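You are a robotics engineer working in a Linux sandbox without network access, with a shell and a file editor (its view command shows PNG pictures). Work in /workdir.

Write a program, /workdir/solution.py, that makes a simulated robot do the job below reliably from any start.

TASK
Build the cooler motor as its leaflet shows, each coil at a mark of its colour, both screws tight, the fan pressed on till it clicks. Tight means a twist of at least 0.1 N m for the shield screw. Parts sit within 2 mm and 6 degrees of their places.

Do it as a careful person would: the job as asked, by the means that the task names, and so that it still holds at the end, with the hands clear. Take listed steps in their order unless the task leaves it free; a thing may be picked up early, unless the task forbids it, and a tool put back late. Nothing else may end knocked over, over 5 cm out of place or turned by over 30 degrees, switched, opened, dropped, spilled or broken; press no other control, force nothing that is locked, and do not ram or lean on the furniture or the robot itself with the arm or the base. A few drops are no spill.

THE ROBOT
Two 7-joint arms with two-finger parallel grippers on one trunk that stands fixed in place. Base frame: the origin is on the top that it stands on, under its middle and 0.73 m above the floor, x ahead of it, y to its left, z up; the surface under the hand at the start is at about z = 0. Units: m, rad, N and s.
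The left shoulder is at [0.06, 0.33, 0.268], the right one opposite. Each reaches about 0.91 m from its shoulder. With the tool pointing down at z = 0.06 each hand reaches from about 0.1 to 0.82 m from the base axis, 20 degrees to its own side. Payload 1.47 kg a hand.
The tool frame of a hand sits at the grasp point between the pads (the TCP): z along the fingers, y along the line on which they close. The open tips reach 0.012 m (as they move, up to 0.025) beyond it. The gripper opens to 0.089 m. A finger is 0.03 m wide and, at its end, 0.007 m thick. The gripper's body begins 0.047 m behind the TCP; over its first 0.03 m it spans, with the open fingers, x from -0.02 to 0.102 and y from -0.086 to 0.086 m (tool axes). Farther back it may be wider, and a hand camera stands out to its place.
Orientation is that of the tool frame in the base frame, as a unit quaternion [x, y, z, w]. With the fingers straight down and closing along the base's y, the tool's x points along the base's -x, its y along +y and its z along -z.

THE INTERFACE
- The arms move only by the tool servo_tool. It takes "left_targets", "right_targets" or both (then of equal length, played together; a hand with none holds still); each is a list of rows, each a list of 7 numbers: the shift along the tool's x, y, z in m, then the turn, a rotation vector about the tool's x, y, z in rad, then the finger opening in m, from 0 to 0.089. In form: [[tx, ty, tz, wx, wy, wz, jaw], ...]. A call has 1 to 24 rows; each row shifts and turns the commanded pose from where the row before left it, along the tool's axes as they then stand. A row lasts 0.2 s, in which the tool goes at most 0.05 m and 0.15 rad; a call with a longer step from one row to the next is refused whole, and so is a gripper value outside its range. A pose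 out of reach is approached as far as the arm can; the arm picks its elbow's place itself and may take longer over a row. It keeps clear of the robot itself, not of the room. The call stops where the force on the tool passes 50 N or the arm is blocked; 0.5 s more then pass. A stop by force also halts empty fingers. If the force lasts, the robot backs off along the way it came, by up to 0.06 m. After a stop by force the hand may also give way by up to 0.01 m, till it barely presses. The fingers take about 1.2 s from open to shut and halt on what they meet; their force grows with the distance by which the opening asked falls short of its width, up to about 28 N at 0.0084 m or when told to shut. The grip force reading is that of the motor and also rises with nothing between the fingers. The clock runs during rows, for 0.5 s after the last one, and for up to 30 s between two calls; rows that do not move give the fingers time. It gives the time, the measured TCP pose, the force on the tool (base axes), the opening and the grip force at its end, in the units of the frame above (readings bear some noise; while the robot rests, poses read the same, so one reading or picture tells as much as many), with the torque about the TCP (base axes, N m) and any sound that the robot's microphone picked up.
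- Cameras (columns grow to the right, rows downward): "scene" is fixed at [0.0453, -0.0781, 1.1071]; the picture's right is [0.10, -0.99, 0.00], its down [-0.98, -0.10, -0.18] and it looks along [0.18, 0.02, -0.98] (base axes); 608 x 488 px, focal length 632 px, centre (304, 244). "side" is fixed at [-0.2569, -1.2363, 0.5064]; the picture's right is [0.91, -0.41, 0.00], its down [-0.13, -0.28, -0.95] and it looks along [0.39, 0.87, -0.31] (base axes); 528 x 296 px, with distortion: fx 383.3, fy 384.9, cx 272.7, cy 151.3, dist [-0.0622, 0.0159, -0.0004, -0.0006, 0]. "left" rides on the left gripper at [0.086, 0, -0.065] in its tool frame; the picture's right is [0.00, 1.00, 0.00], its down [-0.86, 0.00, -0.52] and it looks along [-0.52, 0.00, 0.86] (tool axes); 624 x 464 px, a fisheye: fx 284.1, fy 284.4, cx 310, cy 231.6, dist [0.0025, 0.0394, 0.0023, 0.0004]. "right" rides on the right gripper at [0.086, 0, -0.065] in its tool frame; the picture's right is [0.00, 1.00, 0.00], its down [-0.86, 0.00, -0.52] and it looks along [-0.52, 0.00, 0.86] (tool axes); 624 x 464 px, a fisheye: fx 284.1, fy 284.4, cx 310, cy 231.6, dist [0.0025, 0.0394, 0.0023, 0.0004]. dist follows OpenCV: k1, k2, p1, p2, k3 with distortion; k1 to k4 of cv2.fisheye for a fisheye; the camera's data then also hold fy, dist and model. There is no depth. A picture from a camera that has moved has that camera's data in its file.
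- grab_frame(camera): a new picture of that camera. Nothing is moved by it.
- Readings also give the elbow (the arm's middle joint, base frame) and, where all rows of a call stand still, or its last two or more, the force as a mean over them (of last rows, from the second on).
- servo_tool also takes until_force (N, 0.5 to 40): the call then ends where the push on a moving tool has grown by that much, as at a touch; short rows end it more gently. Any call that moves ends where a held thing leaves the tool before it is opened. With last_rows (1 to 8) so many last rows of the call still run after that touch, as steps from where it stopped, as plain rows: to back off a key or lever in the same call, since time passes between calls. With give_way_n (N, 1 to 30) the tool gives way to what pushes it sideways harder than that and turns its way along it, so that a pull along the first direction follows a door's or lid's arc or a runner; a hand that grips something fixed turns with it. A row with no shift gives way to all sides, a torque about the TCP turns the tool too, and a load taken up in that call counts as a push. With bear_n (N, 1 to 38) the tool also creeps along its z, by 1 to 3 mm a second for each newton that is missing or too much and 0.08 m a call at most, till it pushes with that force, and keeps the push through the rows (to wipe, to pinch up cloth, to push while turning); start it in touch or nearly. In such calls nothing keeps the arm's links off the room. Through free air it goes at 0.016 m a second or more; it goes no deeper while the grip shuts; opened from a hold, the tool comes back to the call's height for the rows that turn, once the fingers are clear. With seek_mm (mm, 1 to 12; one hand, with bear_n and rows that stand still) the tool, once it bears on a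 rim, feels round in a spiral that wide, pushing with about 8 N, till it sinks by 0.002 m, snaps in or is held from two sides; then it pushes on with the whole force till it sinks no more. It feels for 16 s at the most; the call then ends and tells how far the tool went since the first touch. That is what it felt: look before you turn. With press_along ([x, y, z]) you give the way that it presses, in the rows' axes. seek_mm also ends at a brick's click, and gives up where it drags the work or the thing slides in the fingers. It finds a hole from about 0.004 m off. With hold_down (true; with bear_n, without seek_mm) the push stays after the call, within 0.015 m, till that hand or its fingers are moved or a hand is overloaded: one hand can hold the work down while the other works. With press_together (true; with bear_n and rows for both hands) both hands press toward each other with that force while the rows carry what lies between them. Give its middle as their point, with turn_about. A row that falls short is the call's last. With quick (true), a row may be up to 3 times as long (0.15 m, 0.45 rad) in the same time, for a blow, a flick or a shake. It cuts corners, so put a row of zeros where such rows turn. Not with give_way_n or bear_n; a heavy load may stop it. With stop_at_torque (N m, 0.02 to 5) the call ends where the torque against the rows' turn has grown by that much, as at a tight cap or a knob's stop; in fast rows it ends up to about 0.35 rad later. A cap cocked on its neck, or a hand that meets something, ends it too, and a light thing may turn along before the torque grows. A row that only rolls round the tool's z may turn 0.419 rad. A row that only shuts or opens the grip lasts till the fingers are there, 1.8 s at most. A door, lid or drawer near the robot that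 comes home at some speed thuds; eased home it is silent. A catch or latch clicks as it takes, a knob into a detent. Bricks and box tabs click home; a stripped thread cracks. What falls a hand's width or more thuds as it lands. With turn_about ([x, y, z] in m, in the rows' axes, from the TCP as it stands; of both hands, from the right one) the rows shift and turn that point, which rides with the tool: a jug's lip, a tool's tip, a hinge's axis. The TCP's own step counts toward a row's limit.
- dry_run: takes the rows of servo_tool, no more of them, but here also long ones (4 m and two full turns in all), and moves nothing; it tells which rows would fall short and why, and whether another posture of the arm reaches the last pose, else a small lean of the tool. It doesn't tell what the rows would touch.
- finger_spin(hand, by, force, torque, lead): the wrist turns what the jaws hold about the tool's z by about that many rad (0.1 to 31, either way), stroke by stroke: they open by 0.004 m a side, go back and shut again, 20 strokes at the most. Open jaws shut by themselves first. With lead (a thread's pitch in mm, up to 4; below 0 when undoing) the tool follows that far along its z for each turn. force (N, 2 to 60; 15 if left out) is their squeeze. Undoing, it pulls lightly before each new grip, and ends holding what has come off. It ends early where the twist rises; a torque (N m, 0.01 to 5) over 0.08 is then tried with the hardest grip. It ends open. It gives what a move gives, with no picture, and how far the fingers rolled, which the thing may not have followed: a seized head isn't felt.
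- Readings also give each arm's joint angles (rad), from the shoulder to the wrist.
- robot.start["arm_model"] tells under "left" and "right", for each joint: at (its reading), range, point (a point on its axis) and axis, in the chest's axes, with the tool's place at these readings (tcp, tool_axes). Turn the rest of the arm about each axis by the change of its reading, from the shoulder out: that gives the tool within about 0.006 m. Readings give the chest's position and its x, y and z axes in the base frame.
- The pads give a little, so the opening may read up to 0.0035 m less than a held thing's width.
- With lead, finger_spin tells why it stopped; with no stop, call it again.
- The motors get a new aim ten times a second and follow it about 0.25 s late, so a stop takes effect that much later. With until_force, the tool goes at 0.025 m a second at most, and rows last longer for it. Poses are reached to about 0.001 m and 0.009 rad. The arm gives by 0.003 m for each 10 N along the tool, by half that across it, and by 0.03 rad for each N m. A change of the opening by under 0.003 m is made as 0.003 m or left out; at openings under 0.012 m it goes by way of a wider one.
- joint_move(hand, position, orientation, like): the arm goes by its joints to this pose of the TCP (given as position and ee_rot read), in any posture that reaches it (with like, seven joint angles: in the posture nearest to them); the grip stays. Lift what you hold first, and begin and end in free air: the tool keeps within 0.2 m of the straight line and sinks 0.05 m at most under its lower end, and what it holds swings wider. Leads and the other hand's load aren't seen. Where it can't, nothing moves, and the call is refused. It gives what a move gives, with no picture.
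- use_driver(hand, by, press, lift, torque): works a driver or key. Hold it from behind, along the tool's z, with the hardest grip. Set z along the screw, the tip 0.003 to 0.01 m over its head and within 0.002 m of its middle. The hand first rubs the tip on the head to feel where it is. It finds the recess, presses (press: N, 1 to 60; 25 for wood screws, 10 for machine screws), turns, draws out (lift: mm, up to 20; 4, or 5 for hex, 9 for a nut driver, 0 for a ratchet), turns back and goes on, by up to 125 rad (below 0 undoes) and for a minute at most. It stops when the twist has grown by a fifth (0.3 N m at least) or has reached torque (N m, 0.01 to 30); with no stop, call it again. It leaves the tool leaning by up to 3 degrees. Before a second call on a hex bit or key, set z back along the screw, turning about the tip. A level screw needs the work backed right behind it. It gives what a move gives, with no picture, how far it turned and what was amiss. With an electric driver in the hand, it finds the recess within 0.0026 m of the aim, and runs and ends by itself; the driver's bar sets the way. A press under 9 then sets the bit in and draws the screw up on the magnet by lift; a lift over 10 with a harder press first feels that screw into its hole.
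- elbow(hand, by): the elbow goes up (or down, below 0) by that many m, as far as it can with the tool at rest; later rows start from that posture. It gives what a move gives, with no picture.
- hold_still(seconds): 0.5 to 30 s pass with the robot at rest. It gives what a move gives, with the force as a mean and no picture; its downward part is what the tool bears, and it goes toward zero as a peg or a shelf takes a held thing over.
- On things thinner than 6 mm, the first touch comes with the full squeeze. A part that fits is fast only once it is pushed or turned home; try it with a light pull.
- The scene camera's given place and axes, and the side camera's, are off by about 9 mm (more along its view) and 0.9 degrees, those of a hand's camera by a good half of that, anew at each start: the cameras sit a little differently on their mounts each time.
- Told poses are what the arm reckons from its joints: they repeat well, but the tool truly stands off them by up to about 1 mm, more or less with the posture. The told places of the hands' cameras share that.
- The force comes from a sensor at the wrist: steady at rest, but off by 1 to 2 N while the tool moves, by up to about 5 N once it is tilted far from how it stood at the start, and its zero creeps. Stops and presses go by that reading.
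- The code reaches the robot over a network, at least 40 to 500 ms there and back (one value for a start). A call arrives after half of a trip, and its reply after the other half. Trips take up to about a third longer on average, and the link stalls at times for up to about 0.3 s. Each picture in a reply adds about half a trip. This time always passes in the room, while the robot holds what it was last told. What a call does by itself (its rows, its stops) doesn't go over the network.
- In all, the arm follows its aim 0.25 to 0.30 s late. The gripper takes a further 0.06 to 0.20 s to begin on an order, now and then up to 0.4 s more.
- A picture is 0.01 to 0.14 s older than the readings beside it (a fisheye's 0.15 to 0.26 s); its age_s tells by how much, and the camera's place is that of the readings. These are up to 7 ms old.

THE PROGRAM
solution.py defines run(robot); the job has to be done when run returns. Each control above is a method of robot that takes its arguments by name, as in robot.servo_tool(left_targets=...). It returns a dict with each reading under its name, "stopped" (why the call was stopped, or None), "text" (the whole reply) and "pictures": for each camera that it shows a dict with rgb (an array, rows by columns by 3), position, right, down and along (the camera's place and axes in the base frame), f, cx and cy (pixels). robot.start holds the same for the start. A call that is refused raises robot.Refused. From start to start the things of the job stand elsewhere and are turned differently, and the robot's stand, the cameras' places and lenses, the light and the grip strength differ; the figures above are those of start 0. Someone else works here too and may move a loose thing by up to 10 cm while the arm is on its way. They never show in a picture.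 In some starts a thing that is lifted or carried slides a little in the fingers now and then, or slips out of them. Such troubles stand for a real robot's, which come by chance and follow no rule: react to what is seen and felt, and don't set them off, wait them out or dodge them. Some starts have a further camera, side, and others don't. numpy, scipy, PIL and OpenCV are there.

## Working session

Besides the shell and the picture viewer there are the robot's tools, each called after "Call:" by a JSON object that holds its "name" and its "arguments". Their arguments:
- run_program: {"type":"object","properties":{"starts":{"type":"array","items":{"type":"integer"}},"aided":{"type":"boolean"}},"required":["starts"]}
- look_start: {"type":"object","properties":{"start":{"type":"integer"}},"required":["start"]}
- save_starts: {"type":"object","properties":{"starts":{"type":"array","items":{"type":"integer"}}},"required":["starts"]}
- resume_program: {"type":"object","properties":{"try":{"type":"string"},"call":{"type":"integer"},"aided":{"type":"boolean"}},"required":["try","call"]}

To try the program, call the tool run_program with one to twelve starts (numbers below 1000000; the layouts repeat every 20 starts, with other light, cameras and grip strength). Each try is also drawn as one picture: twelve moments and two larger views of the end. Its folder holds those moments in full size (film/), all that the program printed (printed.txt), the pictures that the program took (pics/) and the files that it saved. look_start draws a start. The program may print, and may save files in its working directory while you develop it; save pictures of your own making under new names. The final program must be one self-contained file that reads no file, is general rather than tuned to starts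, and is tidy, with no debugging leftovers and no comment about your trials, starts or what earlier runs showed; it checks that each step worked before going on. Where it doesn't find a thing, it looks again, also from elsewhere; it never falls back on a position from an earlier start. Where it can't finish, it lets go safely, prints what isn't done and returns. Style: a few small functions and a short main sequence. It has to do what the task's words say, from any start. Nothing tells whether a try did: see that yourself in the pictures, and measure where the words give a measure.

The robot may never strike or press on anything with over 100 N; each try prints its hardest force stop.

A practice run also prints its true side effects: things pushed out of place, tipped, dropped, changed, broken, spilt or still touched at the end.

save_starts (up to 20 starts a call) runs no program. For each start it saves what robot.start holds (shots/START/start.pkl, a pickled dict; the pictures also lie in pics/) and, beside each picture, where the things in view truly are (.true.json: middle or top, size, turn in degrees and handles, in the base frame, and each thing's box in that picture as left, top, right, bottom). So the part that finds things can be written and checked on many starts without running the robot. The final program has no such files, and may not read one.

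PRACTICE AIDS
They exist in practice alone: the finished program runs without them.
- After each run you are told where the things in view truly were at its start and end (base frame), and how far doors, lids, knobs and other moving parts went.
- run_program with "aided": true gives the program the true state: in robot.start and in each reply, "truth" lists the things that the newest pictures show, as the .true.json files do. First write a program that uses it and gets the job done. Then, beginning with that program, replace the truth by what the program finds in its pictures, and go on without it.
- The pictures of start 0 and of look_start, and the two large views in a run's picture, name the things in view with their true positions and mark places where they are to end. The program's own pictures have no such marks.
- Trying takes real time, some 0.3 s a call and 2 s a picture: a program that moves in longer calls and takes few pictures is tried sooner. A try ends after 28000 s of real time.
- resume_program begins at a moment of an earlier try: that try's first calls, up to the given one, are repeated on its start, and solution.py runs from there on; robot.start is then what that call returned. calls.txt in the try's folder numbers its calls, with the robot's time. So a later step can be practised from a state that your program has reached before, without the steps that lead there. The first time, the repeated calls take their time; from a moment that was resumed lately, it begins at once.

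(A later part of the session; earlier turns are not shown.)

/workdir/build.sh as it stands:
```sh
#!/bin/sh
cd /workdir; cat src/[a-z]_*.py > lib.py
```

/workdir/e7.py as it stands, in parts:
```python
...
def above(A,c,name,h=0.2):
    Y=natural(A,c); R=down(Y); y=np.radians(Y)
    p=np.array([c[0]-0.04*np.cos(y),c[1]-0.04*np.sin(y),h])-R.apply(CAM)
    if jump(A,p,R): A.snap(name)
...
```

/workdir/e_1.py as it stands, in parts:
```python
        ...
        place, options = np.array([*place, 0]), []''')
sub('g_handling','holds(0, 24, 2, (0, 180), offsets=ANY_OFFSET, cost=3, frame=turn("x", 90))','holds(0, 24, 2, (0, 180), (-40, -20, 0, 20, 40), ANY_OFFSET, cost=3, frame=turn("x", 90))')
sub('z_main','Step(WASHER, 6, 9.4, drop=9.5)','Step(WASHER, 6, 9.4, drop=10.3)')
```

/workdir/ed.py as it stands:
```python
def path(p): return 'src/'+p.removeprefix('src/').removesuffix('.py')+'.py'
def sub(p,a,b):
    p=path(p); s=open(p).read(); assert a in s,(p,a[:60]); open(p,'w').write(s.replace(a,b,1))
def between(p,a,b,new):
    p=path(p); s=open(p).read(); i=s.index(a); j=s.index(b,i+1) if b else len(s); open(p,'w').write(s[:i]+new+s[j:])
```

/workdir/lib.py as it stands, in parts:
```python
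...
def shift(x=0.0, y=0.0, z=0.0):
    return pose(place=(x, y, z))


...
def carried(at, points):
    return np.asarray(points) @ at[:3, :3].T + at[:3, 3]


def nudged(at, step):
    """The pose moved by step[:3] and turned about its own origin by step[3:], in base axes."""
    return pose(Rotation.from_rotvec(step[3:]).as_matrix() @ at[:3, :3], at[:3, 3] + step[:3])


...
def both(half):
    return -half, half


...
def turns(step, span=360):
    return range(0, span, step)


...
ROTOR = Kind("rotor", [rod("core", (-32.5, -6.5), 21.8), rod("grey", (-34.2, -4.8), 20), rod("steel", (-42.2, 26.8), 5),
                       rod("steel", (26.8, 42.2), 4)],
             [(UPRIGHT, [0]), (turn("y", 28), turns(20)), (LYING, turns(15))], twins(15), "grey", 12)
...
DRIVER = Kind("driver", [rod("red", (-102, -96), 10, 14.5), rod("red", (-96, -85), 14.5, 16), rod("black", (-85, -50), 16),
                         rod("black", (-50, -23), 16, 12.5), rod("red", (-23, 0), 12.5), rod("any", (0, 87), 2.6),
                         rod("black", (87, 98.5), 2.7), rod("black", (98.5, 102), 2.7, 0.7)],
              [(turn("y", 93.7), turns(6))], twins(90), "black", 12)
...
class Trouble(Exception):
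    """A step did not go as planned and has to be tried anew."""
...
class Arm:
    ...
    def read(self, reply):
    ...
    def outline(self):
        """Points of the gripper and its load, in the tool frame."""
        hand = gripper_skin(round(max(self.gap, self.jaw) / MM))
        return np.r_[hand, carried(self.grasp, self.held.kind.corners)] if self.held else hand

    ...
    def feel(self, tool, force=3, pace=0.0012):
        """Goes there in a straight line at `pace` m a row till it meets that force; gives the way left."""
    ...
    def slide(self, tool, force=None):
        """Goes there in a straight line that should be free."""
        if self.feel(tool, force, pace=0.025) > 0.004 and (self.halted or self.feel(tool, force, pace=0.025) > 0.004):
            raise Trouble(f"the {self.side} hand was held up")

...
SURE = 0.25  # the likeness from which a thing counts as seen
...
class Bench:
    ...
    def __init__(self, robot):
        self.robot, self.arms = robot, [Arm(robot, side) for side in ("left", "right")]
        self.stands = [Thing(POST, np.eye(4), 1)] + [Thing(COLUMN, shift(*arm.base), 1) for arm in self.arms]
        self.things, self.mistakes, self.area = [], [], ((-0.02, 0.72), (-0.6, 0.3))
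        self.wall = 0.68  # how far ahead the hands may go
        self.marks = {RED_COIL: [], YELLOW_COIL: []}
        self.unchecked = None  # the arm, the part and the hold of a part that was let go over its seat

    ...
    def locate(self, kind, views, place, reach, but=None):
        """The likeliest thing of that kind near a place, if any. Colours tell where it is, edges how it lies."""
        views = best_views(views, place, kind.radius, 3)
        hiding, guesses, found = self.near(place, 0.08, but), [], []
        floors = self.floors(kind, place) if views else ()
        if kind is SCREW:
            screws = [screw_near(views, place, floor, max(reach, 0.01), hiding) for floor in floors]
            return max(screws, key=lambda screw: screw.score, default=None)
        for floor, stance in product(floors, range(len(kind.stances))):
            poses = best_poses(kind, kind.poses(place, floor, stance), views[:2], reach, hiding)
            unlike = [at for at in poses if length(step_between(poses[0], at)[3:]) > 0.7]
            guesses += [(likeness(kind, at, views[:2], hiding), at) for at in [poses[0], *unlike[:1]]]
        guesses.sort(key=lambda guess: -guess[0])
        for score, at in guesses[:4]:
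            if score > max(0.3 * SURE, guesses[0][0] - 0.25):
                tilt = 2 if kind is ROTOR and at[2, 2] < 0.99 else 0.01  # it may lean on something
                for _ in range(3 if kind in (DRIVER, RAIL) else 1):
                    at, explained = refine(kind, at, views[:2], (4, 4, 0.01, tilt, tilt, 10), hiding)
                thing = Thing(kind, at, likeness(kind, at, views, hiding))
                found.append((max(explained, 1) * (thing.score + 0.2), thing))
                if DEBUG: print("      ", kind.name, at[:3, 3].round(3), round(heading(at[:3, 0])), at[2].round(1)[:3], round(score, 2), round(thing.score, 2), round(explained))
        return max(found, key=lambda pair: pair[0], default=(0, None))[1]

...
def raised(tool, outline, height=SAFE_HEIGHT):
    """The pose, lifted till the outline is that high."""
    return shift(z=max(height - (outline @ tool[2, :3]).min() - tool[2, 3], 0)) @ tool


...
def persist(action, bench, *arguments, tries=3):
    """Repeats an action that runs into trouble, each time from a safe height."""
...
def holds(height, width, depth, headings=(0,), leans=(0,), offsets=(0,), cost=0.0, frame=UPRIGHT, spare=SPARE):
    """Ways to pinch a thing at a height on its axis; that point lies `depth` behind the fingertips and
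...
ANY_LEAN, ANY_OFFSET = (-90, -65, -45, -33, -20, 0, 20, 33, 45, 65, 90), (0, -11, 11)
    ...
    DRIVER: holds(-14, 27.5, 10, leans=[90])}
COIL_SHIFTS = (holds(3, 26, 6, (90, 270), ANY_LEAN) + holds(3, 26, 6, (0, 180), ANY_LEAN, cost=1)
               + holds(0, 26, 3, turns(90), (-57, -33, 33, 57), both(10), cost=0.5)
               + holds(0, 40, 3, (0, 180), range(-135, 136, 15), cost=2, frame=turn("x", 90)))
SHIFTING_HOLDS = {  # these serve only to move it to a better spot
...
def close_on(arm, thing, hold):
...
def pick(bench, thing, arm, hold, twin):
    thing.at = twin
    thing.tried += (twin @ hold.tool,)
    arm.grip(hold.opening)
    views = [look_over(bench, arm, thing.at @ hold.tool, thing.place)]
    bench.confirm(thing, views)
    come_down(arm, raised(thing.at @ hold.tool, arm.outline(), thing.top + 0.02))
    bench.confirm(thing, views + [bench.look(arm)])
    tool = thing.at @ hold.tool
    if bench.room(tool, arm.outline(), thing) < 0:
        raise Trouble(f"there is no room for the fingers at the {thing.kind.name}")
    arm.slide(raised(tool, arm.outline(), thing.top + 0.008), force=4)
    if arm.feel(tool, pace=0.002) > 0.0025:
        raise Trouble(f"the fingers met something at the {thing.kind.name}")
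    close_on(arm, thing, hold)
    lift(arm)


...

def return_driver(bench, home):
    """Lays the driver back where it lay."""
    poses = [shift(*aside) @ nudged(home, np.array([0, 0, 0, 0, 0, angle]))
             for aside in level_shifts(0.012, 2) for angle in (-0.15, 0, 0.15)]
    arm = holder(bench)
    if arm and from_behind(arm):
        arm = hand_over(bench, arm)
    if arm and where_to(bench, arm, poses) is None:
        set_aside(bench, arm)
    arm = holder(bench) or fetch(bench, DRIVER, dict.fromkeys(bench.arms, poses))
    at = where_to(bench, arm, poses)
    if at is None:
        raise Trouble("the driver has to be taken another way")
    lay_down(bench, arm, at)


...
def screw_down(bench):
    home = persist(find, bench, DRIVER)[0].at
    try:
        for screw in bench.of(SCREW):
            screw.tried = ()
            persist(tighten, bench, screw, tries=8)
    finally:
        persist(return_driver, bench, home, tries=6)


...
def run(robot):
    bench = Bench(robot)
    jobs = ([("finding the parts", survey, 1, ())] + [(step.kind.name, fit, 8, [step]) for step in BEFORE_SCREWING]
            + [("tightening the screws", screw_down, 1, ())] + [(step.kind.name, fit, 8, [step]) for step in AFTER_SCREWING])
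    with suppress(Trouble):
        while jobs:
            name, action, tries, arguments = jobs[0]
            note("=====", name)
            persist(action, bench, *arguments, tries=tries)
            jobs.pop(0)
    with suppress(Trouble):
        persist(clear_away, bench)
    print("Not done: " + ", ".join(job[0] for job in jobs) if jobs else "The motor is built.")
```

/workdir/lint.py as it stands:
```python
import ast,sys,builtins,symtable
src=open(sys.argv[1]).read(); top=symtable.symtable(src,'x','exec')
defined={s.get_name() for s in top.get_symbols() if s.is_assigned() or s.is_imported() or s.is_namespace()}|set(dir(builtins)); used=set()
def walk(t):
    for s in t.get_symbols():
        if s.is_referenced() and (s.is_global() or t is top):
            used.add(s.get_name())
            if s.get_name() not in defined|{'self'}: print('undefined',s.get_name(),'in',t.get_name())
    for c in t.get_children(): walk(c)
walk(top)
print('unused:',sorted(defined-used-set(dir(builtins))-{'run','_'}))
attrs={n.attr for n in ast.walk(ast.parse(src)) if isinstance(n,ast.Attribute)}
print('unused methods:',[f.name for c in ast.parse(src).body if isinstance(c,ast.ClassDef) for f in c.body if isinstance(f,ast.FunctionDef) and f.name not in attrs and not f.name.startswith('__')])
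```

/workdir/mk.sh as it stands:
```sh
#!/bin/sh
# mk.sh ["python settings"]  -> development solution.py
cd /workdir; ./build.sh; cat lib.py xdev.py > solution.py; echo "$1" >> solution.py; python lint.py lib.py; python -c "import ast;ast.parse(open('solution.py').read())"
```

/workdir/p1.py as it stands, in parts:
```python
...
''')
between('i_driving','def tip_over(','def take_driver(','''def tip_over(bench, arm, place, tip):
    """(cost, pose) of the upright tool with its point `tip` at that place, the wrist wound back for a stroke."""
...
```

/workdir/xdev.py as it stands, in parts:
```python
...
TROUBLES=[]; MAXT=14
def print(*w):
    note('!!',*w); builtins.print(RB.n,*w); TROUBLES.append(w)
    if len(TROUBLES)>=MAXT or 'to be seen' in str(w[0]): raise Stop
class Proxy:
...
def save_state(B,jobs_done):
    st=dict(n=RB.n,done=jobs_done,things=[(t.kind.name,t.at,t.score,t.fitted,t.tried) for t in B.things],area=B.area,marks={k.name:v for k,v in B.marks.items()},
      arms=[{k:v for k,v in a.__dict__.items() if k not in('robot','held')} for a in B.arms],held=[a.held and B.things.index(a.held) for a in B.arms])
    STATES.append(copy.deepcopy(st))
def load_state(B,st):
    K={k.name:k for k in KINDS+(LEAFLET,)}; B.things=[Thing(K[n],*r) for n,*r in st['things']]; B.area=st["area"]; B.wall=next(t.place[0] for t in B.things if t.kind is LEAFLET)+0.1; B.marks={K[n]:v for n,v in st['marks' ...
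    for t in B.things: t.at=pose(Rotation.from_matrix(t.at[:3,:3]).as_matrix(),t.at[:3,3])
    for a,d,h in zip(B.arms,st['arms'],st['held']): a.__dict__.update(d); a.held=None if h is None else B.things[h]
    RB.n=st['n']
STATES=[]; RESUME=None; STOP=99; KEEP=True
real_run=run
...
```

```bash
cd /workdir && ./build.sh && timeout 500 python t80.py 034_start56 034_start50 034_start42 034_start40 034_start53 034_start45 032_start1 2>&1 | cut -c1-120 | head -70
```

```text
start56 376 1 90 OK  0.36 0.35  -59 | 0.45 0.51  193 | 0.63 0.76  468
start56 379 1 90 OK  0.48 0.46  -86 | 0.44 0.39  -15 | 0.71 0.67  423
start56 382 2 90 OK  0.37 0.35 -174 | 0.42 0.38 -338 | 0.66 0.67  719
start56 398 1 90 BAD 0.47 0.39  -54 | 0.43 0.35  453 | 0.66 0.63  284
start56 401 1 90 OK  0.49 0.42  -48 | 0.39 0.33 -175 | 0.72 0.69  174
start56 403 1 90 BAD 0.31 0.34  -55 | 0.44 0.42  153 | 0.30 0.29  116
start56 405 1 90 OK  0.52 0.45  -24 | 0.46 0.48  -73 | 0.76 0.77  574
start56 408 2 90 OK  0.52 0.46 -109 | 0.46 0.34  306 | 0.77 0.76 1038
start56 411 2 90 OK  0.54 0.44  -49 | 0.52 0.48  234 | 0.66 0.68  983
start56 426 1 90 OK  0.47 0.45   22 | 0.47 0.42    2 | 0.73 0.60  251
start56 429 2 90 BAD 0.46 0.45   68 | 0.46 0.46   12 | 0.74 0.71 -425
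start50 425 1 31 OK  0.50 0.51  727 | 0.66 0.67 1147 | 0.51 0.52  156
start50 428 2 31 OK  0.51 0.51 1351 | 0.67 0.66 2199 | 0.53 0.54  315
start42 413 1 0 OK  0.81 0.84 2347 | 0.55 0.63 1014 | 0.31 0.31   59
start42 416 1 0 OK  0.84 0.76 1192 | 0.55 0.59   98 | 0.61 0.59   92
start40 392 1 0 OK  0.86 0.85 2691 | 0.51 0.60 1172 | 0.25 0.25  260
start40 395 1 0 OK  0.75 0.76 2006 | 0.68 0.65  528 | 0.41 0.34 -368
start53 385 1 0 OK  0.86 0.88 1221 | 0.70 0.64  783 | 0.43 0.43  -23
start53 388 1 0 OK  0.84 0.84 2086 | 0.70 0.65  983 | 0.44 0.35    1
start45 361 1 0 OK  0.81 0.90 2399 | 0.52 0.55 1020 | 0.35 0.38 -108
start45 364 1 0 OK  0.83 0.84 2390 | 0.74 0.69  787 | 0.56 0.54   65
start1 351 1 0 OK  0.87 0.89 2252 | 0.52 0.58  975 | 0.28 0.24  225
start1 354 1 0 OK  0.84 0.85 1820 | 0.68 0.66  804 | 0.50 0.48  -62
```

```bash
cd /workdir && grep '===== job' runs/034_start42/log.txt | cut -c1-80; tail -3 runs/034_start42/printed.txt | cut -c1-200; sed -n '1,3p;300,312p' runs/034_start42/calls.txt | cut -c1-200
```

```text
   0 ===== job 0 t 0 real 0 cpu 1
  68 ===== job 1 t 160.3 real 673 cpu 108
  94 ===== job 2 t 243.5 real 798 cpu 116
 121 ===== job 3 t 299.4 real 885 cpu 127
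 166 ===== job 4 t 390.4 real 1027 cpu 142
 211 ===== job 5 t 483.9 real 1176 cpu 161
 255 ===== job 6 t 569.5 real 1318 cpu 178
 299 ===== job 7 t 653.7 real 1459 cpu 193
 326 ===== job 8 t 703.5 real 1544 cpu 202
 354 ===== job 9 t 758.7 real 1640 cpu 211
 381 ===== job 10 t 810.4 real 1725 cpu 219
 408 ===== job 11 t 861.9 real 1807 cpu 228
 436 ===== job 12 t 919.5 real 1897 cpu 237
 463 ===== job 13 t 975.2 real 2022 cpu 246
 494 ===== job 14 t 1048.3 real 2270 cpu 254
 532 ===== job 15 t 1126.6 real 2402 cpu 275
 585 ===== job 16 t 1246.5 real 2597 cpu 291
 651 ===== job 17 t 1387.4 real 2857 cpu 311
 784 ===== job 18 t 1941.2 real 4870 cpu 334
 810 ===== job 19 t 1989.8 real 4966 cpu 340
539 there is no room for the fingers at the screw; trying again
850 The motor is built.
calls 850 t 2051.6 real 5202
1 13.2 s joint_move
2 15.3 s joint_move
3 15.4 s grab_frame
300 655.0 s servo_tool
301 656.4 s servo_tool
302 658.3 s joint_move
303 658.4 s grab_frame
304 660.7 s servo_tool
305 663.7 s servo_tool
306 663.8 s grab_frame
307 666.7 s servo_tool
308 668.9 s servo_tool
309 670.1 s servo_tool
310 672.0 s servo_tool
311 674.5 s joint_move
312 674.5 s grab_frame
```

```bash
cd /workdir && cat > e_2.py <<'EOF'
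from ed import *
sub('e_bench','''            if score > max(0.3 * SURE, guesses[0][0] - 0.25):''','''            if score > max(0.3 * SURE, guesses[0][0] - (0.1 if kind is ROTOR else 0.25)):''')
sub('e_bench','''        self.unchecked = None  #''','''        self.home = None  # where the driver lay when it was first taken
        self.unchecked = None  #''')
sub('g_handling','''    arm.slide(raised(tool, arm.outline(), thing.top + 0.008), force=4)
    if arm.feel(tool, pace=0.002) > 0.0025:
        raise Trouble(f"the fingers met something at the {thing.kind.name}")
    close_on(arm, thing, hold)
''','''    above = raised(tool, arm.outline(), thing.top + 0.008)
    arm.slide(above @ shift(y=-carried(inverse(tool), above[:3, 3])[1]), force=4)  # from there the pads pass the thing edgewise
    if arm.feel(tool, pace=0.002) > 0.0025:
        raise Trouble(f"the fingers met something at the {thing.kind.name}")
    if thing.kind is DRIVER and bench.home is None:
        bench.home = thing.at
    close_on(arm, thing, hold)
''')
sub('g_handling','''COIL_SHIFTS = (holds(3, 26, 6, (90, 270), ANY_LEAN) + holds(3, 26, 6, (0, 180), ANY_LEAN, cost=1)
               + holds(0, 26, 3, turns(90), (-57, -33, 33, 57), both(10), cost=0.5)
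''','''COIL_SHIFTS = (holds(3, 26, 6, (90, 270), ANY_LEAN, spare=0.009) + holds(3, 26, 6, (0, 180), ANY_LEAN, cost=1, spare=0.009)
               + holds(0, 26, 3, turns(90), (-57, -33, 33, 57), both(10), cost=0.5, spare=0.009)
''')
sub('z_main','''    home = persist(find, bench, DRIVER)[0].at
''','')
sub('z_main','persist(return_driver, bench, home, tries=6)','persist(return_driver, bench, tries=8)')
sub('z_main','persist(tighten, bench, screw, tries=8)','persist(tighten, bench, screw, tries=10)')
sub('z_main','fit, 8, [step]) for step in BEFORE','fit, 14, [step]) for step in BEFORE')
sub('z_main','fit, 8, [step]) for step in AFTER','fit, 14, [step]) for step in AFTER')
sub('i_driving','''def return_driver(bench, home):
    """Lays the driver back where it lay."""
    poses = [shift(*aside) @ nudged(home, np.array''','''def return_driver(bench):
    """Lays the driver back where it lay."""
    if bench.home is None:
        return
    poses = [shift(*aside) @ nudged(bench.home, np.array''')
EOF
python e_2.py && ./mk.sh "STOP=99; MAXT=24" && grep -n "home" src/*.py | cut -c1-150
```

```text
unused: []
unused methods: []
src/e_bench.py:32:        self.home = None  # where the driver lay when it was first taken
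src/g_handling.py:118:    if thing.kind is DRIVER and bench.home is None:
src/g_handling.py:119:        bench.home = thing.at
src/h_fitting.py:106:def press_home(bench, arm, step, place):
src/h_fitting.py:129:def lugs_are_home(bench, arm, shield):
src/h_fitting.py:173:    proud = press_home(bench, arm, step, thing.place)
src/h_fitting.py:175:    sits = sits and (step.kind is not SHIELD or lugs_are_home(bench, arm, thing))
src/i_driving.py:172:    if bench.home is None:
src/i_driving.py:174:    poses = [shift(*aside) @ nudged(bench.home, np.array([0, 0, 0, 0, 0, angle]))
```

```bash
cd /workdir && python - <<'EOF'
s=open('xdev.py').read()
s=s.replace("if len(TROUBLES)>=MAXT or 'to be seen' in str(w[0]): raise Stop","if len(TROUBLES)>=MAXT or sum('to be seen' in str(t[0]) for t in TROUBLES)>=2: raise Stop")
s=s.replace("st=dict(n=RB.n,done=jobs_done,","st=dict(n=RB.n,done=jobs_done,home=B.home,")
s=s.replace("    RB.n=st['n']\n","    RB.n=st['n']; B.home=st.get('home')\n")
open('xdev.py','w').write(s)
EOF
./mk.sh "STOP=99; MAXT=22" && timeout 300 python t22.py 0 2 2>&1 | tail -5 | cut -c1-200; du -sh runs; df -h . | tail -1; free -m
```

```text
unused: []
unused methods: []
0 33 red coil [0.09, 0.01] <l c1 tilt20 room11 [0.24, -0.03] z1.0> <r c0 tilt0 room30 | red coil [0.16, 0.18] <l c1 tilt20 room15 [0.24, -0.03] z1.0> <l c0 tilt0 room30 | red coil [0.16, 0.23] <l c3 t
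1 18 slinger [0.09, -0.42] <r c4 tilt35 room28 [0.36, -0.03] z1.0> <r c0 tilt0 room30
3.6G	runs
/dev/vda        252G  5.2G   77G   7% /
               total        used        free      shared  buff/cache   available
Mem:            3984         356        3252          13         613        3628
Swap:              0           0           0
```

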